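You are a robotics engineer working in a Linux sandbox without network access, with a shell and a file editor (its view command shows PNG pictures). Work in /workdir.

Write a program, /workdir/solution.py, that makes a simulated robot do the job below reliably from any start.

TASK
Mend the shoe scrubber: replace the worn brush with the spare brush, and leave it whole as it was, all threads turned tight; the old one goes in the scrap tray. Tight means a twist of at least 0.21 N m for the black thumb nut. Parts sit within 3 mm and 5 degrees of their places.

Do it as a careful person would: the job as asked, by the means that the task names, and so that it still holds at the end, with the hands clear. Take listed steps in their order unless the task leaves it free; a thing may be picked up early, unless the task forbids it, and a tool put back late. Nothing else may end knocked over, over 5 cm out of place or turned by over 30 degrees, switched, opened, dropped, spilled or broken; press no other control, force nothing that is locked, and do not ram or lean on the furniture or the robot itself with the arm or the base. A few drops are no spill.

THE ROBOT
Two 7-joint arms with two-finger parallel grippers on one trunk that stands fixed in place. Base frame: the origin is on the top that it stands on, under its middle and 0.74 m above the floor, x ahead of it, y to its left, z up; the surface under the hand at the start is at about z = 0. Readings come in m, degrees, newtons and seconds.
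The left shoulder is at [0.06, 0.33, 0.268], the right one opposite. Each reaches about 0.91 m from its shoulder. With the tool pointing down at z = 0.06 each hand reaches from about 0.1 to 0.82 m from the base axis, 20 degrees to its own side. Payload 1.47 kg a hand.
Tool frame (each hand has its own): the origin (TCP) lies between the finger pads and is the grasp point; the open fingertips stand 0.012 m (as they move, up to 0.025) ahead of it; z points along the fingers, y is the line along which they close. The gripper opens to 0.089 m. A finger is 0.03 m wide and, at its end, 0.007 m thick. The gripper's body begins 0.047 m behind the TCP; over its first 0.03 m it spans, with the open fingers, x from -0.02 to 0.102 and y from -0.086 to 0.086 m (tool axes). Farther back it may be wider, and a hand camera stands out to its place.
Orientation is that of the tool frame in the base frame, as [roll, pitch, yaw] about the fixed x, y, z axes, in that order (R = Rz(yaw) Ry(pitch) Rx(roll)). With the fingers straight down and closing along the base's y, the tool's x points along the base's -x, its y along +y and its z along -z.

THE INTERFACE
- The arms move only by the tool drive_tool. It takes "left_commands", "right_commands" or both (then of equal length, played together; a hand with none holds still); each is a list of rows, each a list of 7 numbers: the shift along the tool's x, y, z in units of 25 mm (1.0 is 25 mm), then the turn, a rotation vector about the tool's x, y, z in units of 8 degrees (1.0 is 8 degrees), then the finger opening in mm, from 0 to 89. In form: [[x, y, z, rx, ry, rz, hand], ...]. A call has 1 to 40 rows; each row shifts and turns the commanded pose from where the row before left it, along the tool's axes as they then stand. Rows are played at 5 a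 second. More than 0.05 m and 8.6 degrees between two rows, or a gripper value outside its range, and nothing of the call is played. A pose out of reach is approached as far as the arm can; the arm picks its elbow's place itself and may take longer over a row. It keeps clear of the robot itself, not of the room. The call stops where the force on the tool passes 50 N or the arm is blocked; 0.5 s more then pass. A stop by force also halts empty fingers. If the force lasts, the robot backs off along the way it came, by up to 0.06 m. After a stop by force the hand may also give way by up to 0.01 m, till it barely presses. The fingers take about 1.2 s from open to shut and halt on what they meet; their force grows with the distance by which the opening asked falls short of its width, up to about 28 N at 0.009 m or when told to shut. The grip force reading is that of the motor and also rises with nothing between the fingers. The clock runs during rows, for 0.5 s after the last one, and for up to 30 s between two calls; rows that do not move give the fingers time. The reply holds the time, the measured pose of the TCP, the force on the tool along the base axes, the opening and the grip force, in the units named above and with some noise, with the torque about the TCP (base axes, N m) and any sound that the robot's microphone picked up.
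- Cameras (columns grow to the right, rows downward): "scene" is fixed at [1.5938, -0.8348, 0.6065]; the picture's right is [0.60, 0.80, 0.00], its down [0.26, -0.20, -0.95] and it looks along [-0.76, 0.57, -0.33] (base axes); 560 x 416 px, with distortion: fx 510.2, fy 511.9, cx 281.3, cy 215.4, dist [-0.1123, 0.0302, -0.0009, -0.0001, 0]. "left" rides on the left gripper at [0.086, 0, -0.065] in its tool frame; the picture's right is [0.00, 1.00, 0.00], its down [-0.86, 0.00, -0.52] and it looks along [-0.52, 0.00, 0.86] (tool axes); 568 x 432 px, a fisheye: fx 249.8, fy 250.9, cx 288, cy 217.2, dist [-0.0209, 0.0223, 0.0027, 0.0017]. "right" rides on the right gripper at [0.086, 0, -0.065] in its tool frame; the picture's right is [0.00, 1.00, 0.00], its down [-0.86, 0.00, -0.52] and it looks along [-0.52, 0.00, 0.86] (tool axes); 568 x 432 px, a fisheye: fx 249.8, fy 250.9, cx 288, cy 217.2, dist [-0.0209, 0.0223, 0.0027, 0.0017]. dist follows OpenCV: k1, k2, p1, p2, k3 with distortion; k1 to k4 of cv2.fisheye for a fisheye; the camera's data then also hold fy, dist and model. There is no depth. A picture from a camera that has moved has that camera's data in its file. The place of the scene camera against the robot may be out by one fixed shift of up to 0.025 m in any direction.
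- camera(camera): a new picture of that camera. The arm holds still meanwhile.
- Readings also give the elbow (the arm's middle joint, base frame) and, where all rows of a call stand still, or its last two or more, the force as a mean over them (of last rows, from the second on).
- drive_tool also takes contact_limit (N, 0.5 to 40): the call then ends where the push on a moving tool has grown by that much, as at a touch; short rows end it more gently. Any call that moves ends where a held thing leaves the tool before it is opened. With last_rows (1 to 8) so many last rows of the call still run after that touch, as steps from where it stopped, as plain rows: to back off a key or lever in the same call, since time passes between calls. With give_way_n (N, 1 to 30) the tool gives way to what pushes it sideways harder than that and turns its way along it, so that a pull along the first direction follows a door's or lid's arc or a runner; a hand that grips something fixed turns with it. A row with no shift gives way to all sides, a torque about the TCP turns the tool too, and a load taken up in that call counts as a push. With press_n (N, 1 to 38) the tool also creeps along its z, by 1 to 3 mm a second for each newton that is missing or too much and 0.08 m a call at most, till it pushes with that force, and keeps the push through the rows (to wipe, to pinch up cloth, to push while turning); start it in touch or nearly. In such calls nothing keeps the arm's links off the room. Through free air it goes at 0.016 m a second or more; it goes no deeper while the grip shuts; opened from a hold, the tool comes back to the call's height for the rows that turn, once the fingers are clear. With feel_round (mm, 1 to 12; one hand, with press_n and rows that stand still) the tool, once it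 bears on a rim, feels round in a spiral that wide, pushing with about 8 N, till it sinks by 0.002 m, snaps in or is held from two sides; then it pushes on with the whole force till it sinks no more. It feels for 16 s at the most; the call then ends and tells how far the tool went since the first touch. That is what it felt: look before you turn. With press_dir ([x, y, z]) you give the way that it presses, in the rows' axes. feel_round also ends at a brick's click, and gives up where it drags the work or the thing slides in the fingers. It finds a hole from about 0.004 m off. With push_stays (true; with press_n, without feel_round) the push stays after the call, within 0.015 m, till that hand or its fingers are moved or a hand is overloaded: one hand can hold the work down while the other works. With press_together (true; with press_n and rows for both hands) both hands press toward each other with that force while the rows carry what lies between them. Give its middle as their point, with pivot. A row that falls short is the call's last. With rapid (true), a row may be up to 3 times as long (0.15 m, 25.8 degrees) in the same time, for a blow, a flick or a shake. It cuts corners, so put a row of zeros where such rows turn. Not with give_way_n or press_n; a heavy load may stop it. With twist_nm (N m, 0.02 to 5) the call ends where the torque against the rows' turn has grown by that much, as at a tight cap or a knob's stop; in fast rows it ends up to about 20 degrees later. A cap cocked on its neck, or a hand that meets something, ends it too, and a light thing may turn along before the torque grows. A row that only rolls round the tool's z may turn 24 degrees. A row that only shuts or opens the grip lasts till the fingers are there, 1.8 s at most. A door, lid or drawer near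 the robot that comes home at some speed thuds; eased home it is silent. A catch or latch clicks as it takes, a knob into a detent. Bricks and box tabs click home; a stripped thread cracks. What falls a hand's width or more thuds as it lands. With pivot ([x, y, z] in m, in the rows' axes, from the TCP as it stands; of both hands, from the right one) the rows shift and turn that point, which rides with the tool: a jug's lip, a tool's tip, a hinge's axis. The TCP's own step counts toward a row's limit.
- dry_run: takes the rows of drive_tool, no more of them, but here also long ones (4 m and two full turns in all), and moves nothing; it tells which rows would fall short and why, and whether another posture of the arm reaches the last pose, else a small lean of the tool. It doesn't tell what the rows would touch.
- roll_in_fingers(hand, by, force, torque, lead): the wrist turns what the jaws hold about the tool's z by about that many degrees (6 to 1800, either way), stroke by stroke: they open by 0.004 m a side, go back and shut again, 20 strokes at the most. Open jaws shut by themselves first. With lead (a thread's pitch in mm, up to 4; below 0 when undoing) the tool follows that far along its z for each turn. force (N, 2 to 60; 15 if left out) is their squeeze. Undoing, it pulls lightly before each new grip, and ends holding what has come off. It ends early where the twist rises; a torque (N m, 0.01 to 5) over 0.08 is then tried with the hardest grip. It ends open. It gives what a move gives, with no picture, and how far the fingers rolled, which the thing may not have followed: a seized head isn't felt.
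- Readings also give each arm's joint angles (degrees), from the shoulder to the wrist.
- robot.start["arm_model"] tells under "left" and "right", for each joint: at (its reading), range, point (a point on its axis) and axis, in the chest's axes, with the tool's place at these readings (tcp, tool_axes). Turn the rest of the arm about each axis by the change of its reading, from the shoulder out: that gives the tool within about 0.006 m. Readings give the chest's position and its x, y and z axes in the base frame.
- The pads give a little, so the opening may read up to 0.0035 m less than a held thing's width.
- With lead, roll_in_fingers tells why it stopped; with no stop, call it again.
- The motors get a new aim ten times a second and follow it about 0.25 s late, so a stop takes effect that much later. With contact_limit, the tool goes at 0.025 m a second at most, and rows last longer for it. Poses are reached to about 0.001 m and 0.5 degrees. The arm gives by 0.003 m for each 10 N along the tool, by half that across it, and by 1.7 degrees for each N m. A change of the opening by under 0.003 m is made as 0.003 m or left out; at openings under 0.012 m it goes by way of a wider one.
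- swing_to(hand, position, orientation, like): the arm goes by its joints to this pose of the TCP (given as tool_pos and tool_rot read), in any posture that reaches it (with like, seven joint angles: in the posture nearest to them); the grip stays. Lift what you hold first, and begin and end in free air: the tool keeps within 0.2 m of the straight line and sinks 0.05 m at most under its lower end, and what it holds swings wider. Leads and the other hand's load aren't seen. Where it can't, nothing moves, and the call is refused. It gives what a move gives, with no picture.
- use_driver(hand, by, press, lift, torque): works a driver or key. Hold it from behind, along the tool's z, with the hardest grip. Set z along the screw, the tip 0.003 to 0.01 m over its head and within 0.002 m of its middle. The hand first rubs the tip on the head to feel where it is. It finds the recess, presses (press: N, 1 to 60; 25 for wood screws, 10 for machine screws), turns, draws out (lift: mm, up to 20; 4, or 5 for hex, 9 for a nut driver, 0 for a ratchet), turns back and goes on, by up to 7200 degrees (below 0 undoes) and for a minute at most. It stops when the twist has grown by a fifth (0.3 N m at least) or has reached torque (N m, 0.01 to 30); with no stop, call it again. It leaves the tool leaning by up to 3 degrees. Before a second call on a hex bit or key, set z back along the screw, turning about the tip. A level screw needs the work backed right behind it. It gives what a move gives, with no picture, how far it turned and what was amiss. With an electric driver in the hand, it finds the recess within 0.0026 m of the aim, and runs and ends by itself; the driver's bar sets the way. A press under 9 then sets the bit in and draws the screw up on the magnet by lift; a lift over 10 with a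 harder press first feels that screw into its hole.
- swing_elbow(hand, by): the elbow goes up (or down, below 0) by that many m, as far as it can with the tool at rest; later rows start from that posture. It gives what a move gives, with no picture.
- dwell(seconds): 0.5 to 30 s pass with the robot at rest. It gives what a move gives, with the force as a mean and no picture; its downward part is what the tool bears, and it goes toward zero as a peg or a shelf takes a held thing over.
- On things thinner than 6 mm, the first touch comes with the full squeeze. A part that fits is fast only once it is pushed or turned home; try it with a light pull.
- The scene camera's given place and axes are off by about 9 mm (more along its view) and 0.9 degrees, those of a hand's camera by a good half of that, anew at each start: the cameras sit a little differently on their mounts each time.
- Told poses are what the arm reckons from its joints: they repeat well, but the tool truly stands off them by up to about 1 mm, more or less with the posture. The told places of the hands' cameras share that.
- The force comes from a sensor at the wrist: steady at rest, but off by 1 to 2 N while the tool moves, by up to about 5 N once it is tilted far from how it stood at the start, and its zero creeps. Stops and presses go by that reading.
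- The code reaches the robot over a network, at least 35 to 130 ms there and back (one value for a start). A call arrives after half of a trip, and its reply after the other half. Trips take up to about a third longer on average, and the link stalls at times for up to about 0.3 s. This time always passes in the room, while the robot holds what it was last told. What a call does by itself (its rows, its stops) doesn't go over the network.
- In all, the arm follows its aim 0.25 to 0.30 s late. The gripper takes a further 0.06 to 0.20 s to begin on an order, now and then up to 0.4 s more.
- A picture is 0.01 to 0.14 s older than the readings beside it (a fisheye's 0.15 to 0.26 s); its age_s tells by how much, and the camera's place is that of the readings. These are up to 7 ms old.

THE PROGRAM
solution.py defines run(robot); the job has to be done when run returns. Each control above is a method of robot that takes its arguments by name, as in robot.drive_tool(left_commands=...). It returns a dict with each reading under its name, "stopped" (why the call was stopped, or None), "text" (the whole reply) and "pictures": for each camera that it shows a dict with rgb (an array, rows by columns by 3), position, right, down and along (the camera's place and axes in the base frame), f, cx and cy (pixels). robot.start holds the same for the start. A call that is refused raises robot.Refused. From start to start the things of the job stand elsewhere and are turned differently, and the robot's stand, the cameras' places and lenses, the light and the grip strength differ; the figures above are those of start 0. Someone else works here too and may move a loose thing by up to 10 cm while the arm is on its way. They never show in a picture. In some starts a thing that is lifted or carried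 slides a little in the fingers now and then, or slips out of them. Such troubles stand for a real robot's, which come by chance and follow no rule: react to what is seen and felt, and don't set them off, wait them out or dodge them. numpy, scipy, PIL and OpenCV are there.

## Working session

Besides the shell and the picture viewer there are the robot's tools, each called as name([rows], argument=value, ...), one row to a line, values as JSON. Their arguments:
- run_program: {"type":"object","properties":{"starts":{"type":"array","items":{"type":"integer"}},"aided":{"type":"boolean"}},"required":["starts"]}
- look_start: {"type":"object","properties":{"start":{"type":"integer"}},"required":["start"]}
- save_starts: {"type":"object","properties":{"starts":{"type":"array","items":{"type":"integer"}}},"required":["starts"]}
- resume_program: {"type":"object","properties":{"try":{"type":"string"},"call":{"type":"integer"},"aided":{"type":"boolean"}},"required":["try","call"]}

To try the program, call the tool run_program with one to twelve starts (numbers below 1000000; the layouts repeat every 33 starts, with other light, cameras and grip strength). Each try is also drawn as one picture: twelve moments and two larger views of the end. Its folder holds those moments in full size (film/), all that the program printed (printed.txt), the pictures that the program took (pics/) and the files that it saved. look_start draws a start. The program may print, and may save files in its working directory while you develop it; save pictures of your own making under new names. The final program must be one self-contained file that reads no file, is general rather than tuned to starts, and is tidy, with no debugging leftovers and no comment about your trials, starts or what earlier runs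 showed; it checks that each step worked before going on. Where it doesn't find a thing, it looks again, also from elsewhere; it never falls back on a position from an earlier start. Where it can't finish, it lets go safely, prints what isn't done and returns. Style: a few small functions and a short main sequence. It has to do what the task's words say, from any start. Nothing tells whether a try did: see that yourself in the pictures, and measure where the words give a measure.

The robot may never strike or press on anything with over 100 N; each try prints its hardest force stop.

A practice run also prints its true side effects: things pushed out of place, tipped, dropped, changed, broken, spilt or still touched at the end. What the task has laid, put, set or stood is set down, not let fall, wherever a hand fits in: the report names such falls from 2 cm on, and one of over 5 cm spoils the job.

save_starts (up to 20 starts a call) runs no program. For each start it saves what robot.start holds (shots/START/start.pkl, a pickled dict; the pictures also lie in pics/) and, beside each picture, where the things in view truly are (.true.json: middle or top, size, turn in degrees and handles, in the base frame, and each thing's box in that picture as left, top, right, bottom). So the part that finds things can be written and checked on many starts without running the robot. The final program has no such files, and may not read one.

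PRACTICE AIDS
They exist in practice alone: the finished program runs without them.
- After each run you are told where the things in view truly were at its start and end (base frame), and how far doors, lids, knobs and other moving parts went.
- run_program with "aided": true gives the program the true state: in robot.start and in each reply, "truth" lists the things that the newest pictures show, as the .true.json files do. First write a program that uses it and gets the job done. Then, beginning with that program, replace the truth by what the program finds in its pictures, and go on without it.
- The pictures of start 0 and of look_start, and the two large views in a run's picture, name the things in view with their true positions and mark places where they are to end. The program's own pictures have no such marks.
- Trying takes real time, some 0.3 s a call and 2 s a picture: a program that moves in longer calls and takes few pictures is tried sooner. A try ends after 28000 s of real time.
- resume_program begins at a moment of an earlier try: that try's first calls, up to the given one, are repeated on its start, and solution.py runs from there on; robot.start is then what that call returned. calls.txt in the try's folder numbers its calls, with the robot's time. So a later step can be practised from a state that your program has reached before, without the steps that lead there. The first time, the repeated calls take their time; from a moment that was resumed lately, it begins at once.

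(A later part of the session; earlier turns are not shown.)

```bash
cd /workdir; ./ev 017_start9 DROP 70 135 | sed -e 's/(\[0.196, -0.067, 0.093\], -126.0, 0)//; s/(\[0.207, -0.052, 0.052\], -126.0, 0)//' | awk '!(/sight True/ && last==substr($0,1,24)) {print} {last=substr($0,1,24)}'
```

```text
DROP spare (319 293 189|162 -3 62) on scrubber at (271 108 0|0 0 -53)
   sight True (204 382 -0|0 -0 59) [([0.205, 0.381, 0.016], 60.0, 0)]
RECOVERED
   sight True (205 382 0|0 0 59) [([0.205, 0.381, 0.016], 60.0, 0)]
   grasp left (15 0 27|180 0 180) regular
!! take fingers did not get round the spare brush')
   sight True (205 382 0|0 0 59) [([0.205, 0.381, 0.016], 60.0, 0)]
   grasp left (15 0 27|180 0 180) regular
!! take fingers did not get round the spare brush')
   sight True (205 382 0|0 0 59) [([0.205, 0.381, 0.016], 60.0, 0)]
   grasp left (15 0 27|180 0 180) regular
!! take fingers did not get round the spare brush')
   sight True (205 382 0|0 0 59) [([0.205, 0.381, 0.016], 60.0, 0)]
   grasp left (15 0 27|180 0 180) regular
!! take fingers did not get round the spare brush')
   sight True (206 382 0|0 0 59) [([0.205, 0.381, 0.016], 60.0, 0)]
   grasp left (15 0 27|180 0 180) regular
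!! take fingers did not get round the spare brush')
   sight True (205 382 0|0 0 59) [([0.205, 0.381, 0.016], 60.0, 0)]
   grasp left (15 0 27|180 0 180) regular
!! take fingers did not get round the spare brush')
   sight True (205 382 0|0 0 59) [([0.205, 0.381, 0.016], 60.0, 0)]
   grasp left (15 0 27|180 0 180) regular
!! take fingers did not get round the spare brush')
   sight True (205 382 0|0 0 59) [([0.205, 0.381, 0.016], 60.0, 0)]
   grasp left (15 0 27|180 0 180) regular
!! take fingers did not get round the spare brush')
FAILED the fingers did not get round the spare brush
   grasp left (0 0 28|180 0 -90) regular
DROP nut (377 157 189|-178 -9 100) on scrubber at (182 -9 0|0 0 -53)
   sight True (365 197 18|-179 -0 -6) [([0.365, 0.196, 0.011], -137.0, 180), ]
   sight True (364 197 18|178 2 168) [([0.365, 0.196, 0.011], -137.0, 180), ]
   grasp left (-1 2 -8|0 -30 120) tipped (0 0 0|95 29 -87)
   sight True (390 172 5|44 -14 57) [([0.395, 0.167, 0.013], -18.0, 47), ]
   sight True (391 172 4|46 5 36) [([0.395, 0.167, 0.013], -18.0, 47), ]
   grasp left (0 18 25|-180 -30 -90) tipped (0 0 0|0 0 -90)
   sight True (389 169 -0|-0 0 0) [([0.389, 0.169, 0.011], -65.0, 0), ]
RECOVERED
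   sight True (389 169 0|0 0 0) [([0.389, 0.169, 0.011], -65.0, 0), ]
   grasp left (0 0 28|180 0 60) regular
DROP nut (342 124 191|-175 20 60) on scrubber at (122 -3 0|0 0 -53)
   sight True (349 210 -0|0 1 -0) [([0.349, 0.21, 0.011], 3.0, 0), ]
RECOVERED
   sight True (349 210 0|0 0 -0) [([0.349, 0.21, 0.011], 3.0, 0), ]
   grasp left (0 0 28|180 0 -60) regular
DROP nut (341 176 190|178 22 -60) on scrubber at (178 39 0|0 0 -53)
   sight True (390 156 18|-178 3 -0) [([0.39, 0.156, 0.011], 113.0, 180), ]
   sight True (389 156 18|177 1 -177) [([0.39, 0.156, 0.011], 113.0, 180), ]
   grasp left (-1 2 -8|0 -30 120) tipped (0 0 0|95 29 -87)
   sight True (402 172 13|88 0 14) [([0.404, 0.163, 0.015], 14.0, 90), ]
   sight True (402 173 12|88 -5 14) [([0.404, 0.163, 0.015], 14.0, 90), ]
   grasp left (0 12 31|-180 -60 -90) tipped (0 0 0|5 0 -90)
   sight True (399 171 -0|0 0 15) [([0.399, 0.171, 0.011], 41.0, 0), ]
RECOVERED
   sight True (399 171 0|0 0 15) [([0.399, 0.171, 0.011], 41.0, 0), ]
   grasp left (0 0 28|180 0 -90) regular
DROP nut (369 144 190|171 4 -75) on scrubber at (162 -10 0|0 0 -53)
   sight True (270 151 39|94 -0 -36) [([0.263, 0.142, 0.04], -38.0, 91), ]
   sight True (270 150 39|91 -1 -38) [([0.263, 0.142, 0.04], -38.0, 91), ]
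!! approach  has been moved')
   sight True (269 150 39|91 -1 -37) [([0.263, 0.142, 0.04], -38.0, 91), ]
   sight False (269 150 39|91 -1 -37) [([0.263, 0.142, 0.04], -38.0, 91), ]
   sight False (269 150 39|91 -1 -37) [([0.263, 0.142, 0.04], -38.0, 91), ]
   sight False (269 150 39|91 -1 -37) [([0.263, 0.142, 0.04], -38.0, 91), ]
   sight False (269 150 39|91 -1 -37) [([0.263, 0.142, 0.04], -38.0, 91), ]
   sight False (269 150 39|91 -1 -37) [([0.263, 0.142, 0.04], -38.0, 91), ]
   sight False (269 150 39|91 -1 -37) [([0.263, 0.142, 0.04], -38.0, 91), ]
   sight False (269 150 39|91 -1 -37) [([0.263, 0.142, 0.04], -38.0, 91), ]
   sight False (269 150 39|91 -1 -37) [([0.263, 0.142, 0.04], -38.0, 91), ]
!! approach Trouble('the cannot be found')
```

```bash
cd /workdir; ./lg 017_start7 "grasp side brush left .0.0 13" 16 170 | grep -v look; grep -h -E "hardest|force passed|50 N" runs/017_start7/log.txt | head -3 | cut -c1-330
```

```text
   grasp side brush left (0.0 13.8 44.6|-180.0 50.0 90.0) tipped (0.0 0.0 0.0|12.0 0.0 0.0)
  #308 t557 l take<take_off<settle n2 [240.1, 38.5, 109.3] [-179.2, -40.0, -84.5] F [0.4, 0.7, 0.3] Tz -0.02 w 0.0346 
  #309 t559 l creep<take<take_off n10 [239.8, 38.5, 64.9] [-179.2, -39.9, -84.0] F [0.4, 0.6, 0.1] Tz -0.03 w 0.0346 
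  #310 t561 l grip<take<take_off n1 [239.8, 38.4, 65.0] [-179.4, -39.4, -83.9] F [0.1, 1.0, 0.4] Tz -0.08 w 0.018 
  #311 t563 l creep<take<take_off n6 [240.0, 39.0, 84.3] [-179.3, -39.8, -84.0] F [0.3, 0.8, -2.6] Tz -0.03 w 0.018 
  #312 t564 l rise<take<take_off n6 [241.2, 39.5, 189.8] [-179.2, -39.8, -84.0] F [0.2, 0.7, -2.6] Tz -0.01 w 0.018 
>> park ['left']
>> set_down ['left', '']
  #313 t568 l cruise<fly<set_down n13 [238.3, -85.5, 190.0] [179.6, 38.0, -90.6] F [0.3, 0.7, -2.7] Tz 0.01 w 0.018 
   fit check_load 1 (238.1 -81.0 143.5|12.0 -0.3 179.6) -> (237.7 -72.3 141.9|15.7 -0.8 179.8) share 0.79
   held (19.2 0.4 46.0|-126.3 0.5 90.1) [([0.305, 0.287, 0.052], 100.0, 0), ([0.238, -0.057, 0.168], -90.0, 23)]
  #315 t570 l set_down<park<take_off n2 [239.8, -95.8, 189.9] [-179.6, 41.7, -89.9] F [0.3, 0.8, -2.8] Tz 0.01 w 0.018 
  #316 t574 l creep<set_down<park n26 [241.4, -95.6, 107.8] [-178.9, 41.6, -89.5] F [0.3, 0.7, -2.8] Tz 0.02 w 0.018 left hand out of reach, approached as far as the arm 
  #317 t583 l creep<set_down<park n40 [241.1, -95.4, 105.6] [-178.9, 41.6, -89.5] F [0.4, 0.7, -2.7] Tz 0.02 w 0.018 
  #318 t584 l creep<set_down<park n3 [241.1, -95.4, 105.6] [-178.9, 41.6, -89.5] F [0.3, 0.8, -2.7] Tz 0.02 w 0.018 
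  #341 t671 l cruise<fly<look_round n16 [-75.9, 185.8, 381.4] [175.9, -2.1, -124.0] F [-4.3, -2.1, 2.4] Tz 0.09 w 0.0176 q [21, 71, 155, 131, -26, 112, 57] the left upper arm leant on something, up to 56 N | hardest press of base, trunk or arm so far: 54 N | stopped in row 16 (left hand): the force on the tool passed its limit a
  #342 t674 l cruise<fly<look_round n16 [-62.9, 192.7, 189.2] [-179.5, -0.2, -22.3] F [-0.1, 0.6, -2.9] Tz 0.01 w 0.0169 q [-20, 69, 157, 167, -22, 82, 132] the left upper arm leant on something, up to 40 N | hardest press of base, trunk or arm so far: 54 N
  #344 t678 l cruise<fly<look_round n16 [-63.1, 192.8, 191.0] [-180.0, -0.1, -131.6] F [-0.1, 0.4, -2.9] Tz 0.01 w 0.0169 q [9, 86, 141, 164, -40, 99, 47] hardest press of base, trunk or arm so far: 54 N
```

```bash
cd /workdir; for d in runs/0{0,1}*; do [ -f $d/log.txt ] || continue; if ! grep -q DROP $d/log.txt; then n=$(grep -c "left the tool" $d/log.txt); m=$(grep -c -E "screw_on" $d/log.txt); [ $n -gt 0 ] && { echo "== $d"; grep -B4 "left the tool" $d/log.txt | grep -E "^  #.* t[0-9]+ [lr] |>>" | cut -c1-110 | tail -4; }; fi; done | head -50; ls runs | cut -c1-3 | uniq -c | tr '\n' ' '
```

```text
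== runs/014_start0
  #186 t369 r take<bring<scrap n2 [584.2, -176.0, 79.1] [179.7, 0.0, 36.9] F [-0.3, 0.0, 0.2] Tz 0.01 w 0.0545
  #187 t372 r creep<take<bring n11 [583.7, -176.5, 34.2] [-179.8, 0.2, 36.9] F [-0.1, -0.1, 0.4] Tz 0.0 w 0.05
  #188 t373 r grip<take<bring n1 [583.8, -176.6, 34.4] [-179.8, 0.2, 36.9] F [0.1, -0.6, 0.3] Tz -0.05 w 0.035
  #189 t377 r creep<take<bring n19 [584.2, -175.9, 113.5] [-179.8, 0.1, 36.9] F [-0.3, -0.5, 0.0] Tz 0.01 w 0.
== runs/014_start5
  #240 t469 r take<bring<scrap n2 [433.3, -284.8, 32.5] [179.9, -35.0, -81.6] F [-0.2, -0.3, -0.5] Tz 0.02 w 0
  #241 t471 r grip<take<bring n1 [433.5, -284.7, 32.7] [180.0, -35.0, -81.6] F [0.4, 0.0, 0.1] Tz 0.02 w 0.035
  #242 t472 r creep<take<bring n5 [433.3, -284.5, 52.6] [179.9, -34.9, -81.6] F [-0.2, -0.3, -1.2] Tz 0.02 w 0
  #243 t474 r rise<take<bring n7 [433.1, -284.6, 166.9] [-180.0, -34.9, -81.6] F [-0.4, 0.1, -0.8] Tz 0.03 w 0
== runs/015_start105
  #75 t153 l fly<set_down<park n16 [280.7, -40.5, 189.9] [179.6, -0.1, -30.0] F [-0.8, 0.3, -0.6] Tz 0.0 w 0.0
  #77 t154 l set_down<park<take_off n2 [280.9, -40.2, 190.0] [179.7, -0.1, -29.9] F [-0.5, 0.2, -0.3] Tz 0.0 w
      1 003       1 004       1 005       1 006       1 007       4 008       1 009      10 010       2 011       2 012       4 013       8 014      10 015       4 016       3 017 
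```

```bash
cd /workdir; ./ev 017_start9 "DROP side" 30 135 | sed -e 's/(\[0.207, -0.052, 0.052\], -126.0, 0)//' | awk '!(/sight True/ && last==substr($0,1,24)) {print} {last=substr($0,1,24)}' | head -16; ./lg 017_start9 "sight thumb nut True .269" 1 10 >/dev/null; awk '/DROP nut .36[89]/{f=1} f' runs/017_start9/log.txt | grep -v look | sed -n 6,22p | sed -E 's/ q \[[^]]*\]//' | cut -c1-150
```

```text
DROP side (489 403 189|-168 -0 -36) on scrubber at (476 41 0|0 0 -53)
   sight True (525 426 -0|-0 0 -40) [([0.513, 0.412, 0.031], 49.0, 0), ]
RECOVERED
   sight True (525 426 0|0 0 -40) [([0.513, 0.412, 0.031], 49.0, 0), ]
   grasp left (0 -22 54|180 0 -0) regular
DROP side (471 346 190|-169 -0 -40) on scrubber at (418 19 0|0 0 -53)
   sight True (508 387 37|67 0 -79) [([0.474, 0.381, 0.032], 10.0, 64), ]
   grasp left (0 13 44|-180 50 90) tipped (0 0 0|12 0 0)
   sight True (542 461 38|67 0 -73) [([0.509, 0.451, 0.032], 16.0, 64), ]
   grasp left (0 13 44|-180 50 90) tipped (0 0 0|12 0 0)
   sight True (540 460 38|67 0 -74) [([0.507, 0.451, 0.032], 16.0, 64), ]
   grasp left (0 13 44|-180 50 90) tipped (0 0 0|12 0 0)
   sight True (545 461 38|67 0 -74) [([0.512, 0.452, 0.032], 15.0, 64), ]
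   grasp left (0 13 44|-180 50 90) tipped (0 0 0|12 0 0)
   sight True (549 465 37|67 0 -74) [([0.516, 0.456, 0.032], 15.0, 64), ]
   grasp left (0 13 44|-180 50 90) tipped (0 0 0|12 0 0)
   sight thumb nut True (270.1 151.2 39.9|94.3 -0.7 -36.5) [([0.263, 0.142, 0.04], -38.0, 91), ([0.196, -0.067, 0.093], -126.0, 0)]
>> take_off ['thumb nut']
>> take ['thumb nut']
   sight thumb nut True (270.3 150.5 39.8|91.6 -1.9 -38.1) [([0.263, 0.142, 0.04], -38.0, 91), ([0.196, -0.067, 0.093], -126.0, 0)]
  #425 t766 l cruise<fly<approach n4 [272.0, 155.8, 190.1] [-177.6, -28.2, -129.2] F [-0.6, 0.3, 0.2] Tz 0.07 w 0.0497 
  #426 t767 l cruise<fly<approach n2 [272.1, 155.8, 190.1] [-177.9, -28.5, -129.1] F [-0.5, 0.4, 0.5] Tz 0.06 w 0.0497 
  #427 t772 l creep<approach<take n20 [271.2, 156.1, 97.3] [-177.9, -28.5, -129.1] F [-0.2, -0.1, 0.2] Tz 0.03 w 0.0497 
   fit confirm 1 (270.3 150.5 39.8|91.6 -1.9 -38.1) -> (268.9 151.0 39.8|91.6 -1.9 -35.2) share 0.22
!! approach Mishap('the thumb nut has been moved')
   sight thumb nut True (269.8 150.6 39.5|91.4 -1.9 -37.6) [([0.263, 0.142, 0.04], -38.0, 91), ([0.196, -0.067, 0.093], -126.0, 0)]
>> take_off ['thumb nut']
>> take ['thumb nut']
   sight thumb nut False (269.8 150.6 39.5|91.4 -1.9 -37.6) [([0.263, 0.142, 0.04], -38.0, 91), ([0.196, -0.067, 0.093], -126.0, 0)]
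   sight thumb nut False (269.8 150.6 39.5|91.4 -1.9 -37.6) [([0.263, 0.142, 0.04], -38.0, 91), ([0.196, -0.067, 0.093], -126.0, 0)]
   sight thumb nut False (269.8 150.6 39.5|91.4 -1.9 -37.6) [([0.263, 0.142, 0.04], -38.0, 91), ([0.196, -0.067, 0.093], -126.0, 0)]
  #454 t828 l swing [144.6, 649.8, 359.9] [-179.9, -0.1, 75.1] None
   sight thumb nut False (269.8 150.6 39.5|91.4 -1.9 -37.6) [([0.263, 0.142, 0.04], -38.0, 91), ([0.196, -0.067, 0.093], -126.0, 0)]
```

```bash
cd /workdir; awk '/DROP side .47[01]/{f=1} f' runs/017_start9/log.txt | grep -v look | sed -n 9,32p | sed -E -e 's/ q \[[^]]*\]//' -e 's/stopped in row [0-9]+ \((left|right) hand\): the force on the tool changed by as much as was asked.*/TOUCH/' | cut -c1-150;  awk '/DROP side .47[01]/{f=1} f' runs/017_start9/log.txt | grep "  held" | cut -c1-90
```

```text
   sight side brush True (508.1 387.5 38.9|67.6 0.2 -79.7) [([0.474, 0.381, 0.032], 10.0, 64), ([0.207, -0.052, 0.052], -126.0, 0)]
  #548 t1022 l cruise<fly<approach n8 [473.3, 381.2, 190.1] [-179.5, -17.2, 10.2] F [-0.9, 1.2, 0.3] Tz -0.1 w 0.0345 
  #549 t1023 l cruise<fly<approach n2 [472.4, 380.8, 189.9] [180.0, -17.7, 10.3] F [-0.6, 0.8, 0.5] Tz -0.08 w 0.0345 
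  #550 t1027 l creep<approach<take n17 [472.9, 380.8, 114.7] [-180.0, -17.7, 10.2] F [-0.9, 1.0, 0.7] Tz -0.08 w 0.0345 
   fit confirm 1 (508.1 387.5 38.9|67.6 0.2 -79.7) -> (508.4 386.9 38.9|67.6 0.2 -80.1) share 0.52
   grasp side brush left (0.0 13.8 44.6|-180.0 50.0 90.0) tipped (0.0 0.0 0.0|12.0 0.0 0.0)
  #552 t1028 l take<take_off<settle n2 [473.0, 380.8, 113.8] [-179.5, -17.2, 9.6] F [-0.5, 1.0, 0.8] Tz -0.09 w 0.0345 
  #553 t1031 l creep<take<take_off n11 [472.8, 380.1, 68.8] [-180.0, -17.6, 9.8] F [-0.7, 1.2, 0.5] Tz -0.09 w 0.0345 
  #554 t1032 l grip<take<take_off n1 [472.6, 380.1, 68.7] [-179.9, -18.1, 9.8] F [-0.7, 1.0, 0.8] Tz -0.07 w 0.0179 
  #555 t1034 l creep<take<take_off n5 [472.6, 380.8, 89.3] [-179.9, -18.1, 9.8] F [-0.8, 1.1, -2.2] Tz -0.1 w 0.0179 
  #556 t1036 l rise<take<take_off n6 [473.7, 380.5, 189.8] [-179.9, -18.1, 9.8] F [-0.8, 1.4, -2.4] Tz -0.1 w 0.0179 
>> park ['left']
>> set_down ['left', '']
  #557 t1038 l rise<fly<set_down n5 [473.9, 380.6, 269.9] [-179.9, -17.8, 9.9] F [-0.6, 1.4, -2.3] Tz -0.11 w 0.0179 
  #558 t1041 l cruise<fly<set_down n10 [544.7, 461.5, 270.3] [-179.9, 37.7, 15.3] F [-0.1, 0.1, -2.4] Tz 0.06 w 0.0179 
  #559 t1042 l fly<set_down<park n6 [543.4, 460.4, 189.0] [-179.8, 38.1, 14.8] F [0.1, -0.2, -2.3] Tz 0.02 w 0.0179 
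   fit check_load 1 (539.1 459.4 142.4|11.9 0.2 -75.3) -> (541.5 460.4 139.9|17.5 0.5 -75.7) share 0.81
   held (28.9 -0.3 39.7|-124.4 -0.5 90.1) [([0.516, 0.453, 0.164], 15.0, 20), ([0.207, -0.052, 0.052], -126.0, 0)]
  #561 t1044 l set_down<park<take_off n2 [546.8, 462.3, 190.6] [179.1, 43.8, 14.9] F [0.0, -0.5, -2.3] Tz 0.01 w 0.0179 
  #562 t1049 l creep<set_down<park n25 [546.0, 460.7, 71.9] [179.8, 43.7, 15.4] F [-0.1, -0.2, -2.6] Tz 0.03 w 0.0179 
  #563 t1052 l creep<set_down<park n19 [547.0, 461.7, 59.2] [179.8, 43.7, 15.4] F [-0.1, -0.3, -2.5] Tz 0.03 w 0.0179 TOUCH
  #564 t1053 l set_down<park<take_off n2 [546.9, 461.6, 61.1] [179.8, 43.7, 15.4] F [-0.2, -0.4, -2.7] Tz 0.02 w 0.0179 
  #565 t1054 l grip<let_go<set_down n1 [546.9, 461.7, 61.3] [179.8, 43.6, 15.4] F [-0.2, -0.5, 0.8] Tz 0.01 w 0.0296 
  #566 t1056 l let_go<set_down<park n6 [545.9, 461.4, 111.2] [179.8, 43.6, 15.4] F [0.0, -0.4, -0.2] Tz 0.01 w 0.0296 
   held (28.9 -0.3 39.7|-124.4 -0.5 90.1) [([0.516, 0.453, 0.164], 15.0, 20), ([0.207, -0.
   held (28.7 -0.2 36.0|-123.4 -0.2 89.9) [([0.517, 0.454, 0.166], 15.0, 16), ([0.207, -0.
   held (25.8 0.1 41.2|-129.4 -0.0 89.8) [([0.516, 0.454, 0.167], 15.0, 17), ([0.207, -0.0
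   held (21.2 -0.1 43.9|-127.3 -0.1 89.9) [([0.517, 0.455, 0.166], 16.0, 17), ([0.207, -0.
   held (27.1 -0.1 38.5|-126.8 -0.2 90.0) [([0.517, 0.455, 0.167], 15.0, 12), ([0.207, -0.
   held (23.1 -0.3 39.4|-126.6 -0.4 90.1) [([0.517, 0.454, 0.167], 16.0, 22), ([0.207, -0.
   held (24.8 -0.3 34.0|-127.2 -0.4 90.0) [([0.518, 0.454, 0.166], 16.0, 27), ([0.207, -0.
   held (27.3 -0.2 39.6|-127.7 -0.1 89.8) [([0.516, 0.454, 0.167], 15.0, 18), ([0.207, -0.
```

```bash
cd /workdir; grep -B1 -m1 "did not get where" runs/017_start7/log.txt | cut -c1-420; grep -m1 -A1 "grasp side brush left .0.0 13" runs/017_start7/log.txt >/dev/null; grep "#316 " runs/017_start7/log.txt | cut -c100-520; grep -m1 -B4 "fingers did not get round the spare" runs/017_start9/log.txt | head -1 | cut -c1-420;  ./ev 017_start10 DROP 44 135 | sed -e 's/(\[0.21, -0.026, 0.093\], -95.0, 0)//; s/(\[0.212, -0.007, 0.052\], -95.0, 0)//' | awk '!(/sight True/ && last==substr($0,1,24)) {print} {last=substr($0,1,24)}'
```

```text
  #186 t348 l fly<approach<take n10 [174.3, 81.9, 214.4] [-146.4, 25.2, 178.9] F [0.5, 0.5, -0.1] Tz -0.04 w 0.0497 q [123, -116, -42, 181, -78, 94, -75] left hand out of reach, approached as far as the arm can: row 8 (row 8: joint 2, 4 at its end (1 is at the shoulder); short by 0.006 m and 0.0 degrees)
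!! approach Mishap('the left hand did not get where it was sent')
] Tz 0.02 w 0.018 q [-103, -40, 175, 83, -9, 97, -16] left hand out of reach, approached as far as the arm can: row 18 (row 18: the arm would meet the other arm; short by 0.004 m and 0.0 degrees)
  #67 t112 l take<persist<_run n2 [212.4, 396.5, 72.2] [-179.9, -0.1, -120.5] F [0.1, 0.1, 0.4] Tz 0.0 w 0.0549 q [19, -96, -68, 181, -68, 95, -100] 
DROP spare (312 283 190|-163 -0 -19) on scrubber at (211 -95 0|0 0 -85)
   sight True (278 242 -0|1 -0 -18) [([0.278, 0.243, 0.016], 161.0, 0)]
RECOVERED
!! approach Trouble('no hand can get at the spare brush')
FAILED no hand can get at the spare brush
   grasp left (0 0 28|-180 0 -120) regular
DROP nut (335 88 190|-178 15 101) on scrubber at (8 -116 0|0 0 -85)
   sight False (336 81 0|0 0 0) [([0.287, -0.085, 0.015], 172.0, 90), ]
   sight True (288 -76 13|89 0 -7) [([0.287, -0.085, 0.015], 172.0, 90), ]
   sight True (288 -75 13|88 -0 -8) [([0.287, -0.085, 0.015], 172.0, 90), ]
   sight True (287 -75 14|88 0 -8) [([0.287, -0.085, 0.015], 172.0, 90), ]
   grasp left (0 22 14|-180 -60 -90) tipped (0 0 0|5 0 -90)
   sight True (399 -48 -0|-0 -0 0) [([0.4, -0.048, 0.011], -157.0, 0), ]
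RECOVERED
   sight True (399 -48 0|0 0 0) [([0.4, -0.048, 0.011], -157.0, 0), ]
   grasp left (0 0 28|180 0 -60) regular
DROP nut (235 178 189|-158 6 -58) on scrubber at (106 -14 0|0 0 -85)
   sight False (242 186 0|0 0 0) [([0.404, 0.077, 0.015], -138.0, 90), ]
   sight True (398 85 12|91 -0 41) [([0.404, 0.077, 0.015], -138.0, 90), ]
   sight True (397 83 13|88 0 43) [([0.404, 0.077, 0.015], -138.0, 90), ]
   sight True (397 84 13|89 1 43) [([0.404, 0.077, 0.015], -138.0, 90), ]
   grasp left (0 20 3|90 -90 0) tipped (0 0 0|35 0 -90)
   sight True (500 298 4|44 -0 91) [([0.506, 0.299, 0.013], -149.0, 47), ]
   sight True (500 299 4|43 0 89) [([0.506, 0.299, 0.013], -149.0, 47), ]
   grasp left (0 0 28|180 0 -30) regular
!! take fingers did not get round the thumb nut')
   sight True (499 298 4|41 -13 105) [([0.506, 0.299, 0.013], -149.0, 47), ]
!! approach  has been moved')
   sight True (499 298 4|43 8 80) [([0.506, 0.299, 0.013], -149.0, 47), ]
   sight True (499 298 3|43 4 87) [([0.506, 0.299, 0.013], -149.0, 47), ]
   grasp left (0 0 28|180 0 60) regular
!! take fingers did not get round the thumb nut')
   sight True (499 298 4|43 14 74) [([0.506, 0.299, 0.013], -149.0, 47), ]
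!! approach  has been moved')
   sight True (500 298 4|44 -5 96) [([0.506, 0.299, 0.013], -149.0, 47), ]
!! approach  has been moved')
   sight True (500 298 5|44 -2 93) [([0.506, 0.299, 0.013], -149.0, 47), ]
   sight True (500 298 4|44 -1 92) [([0.506, 0.299, 0.013], -149.0, 47), ]
!! approach  has been moved')
   sight True (500 298 4|42 -13 106) [([0.506, 0.299, 0.013], -149.0, 47), ]
   sight True (500 298 5|43 -7 98) [([0.506, 0.299, 0.013], -149.0, 47), ]
```

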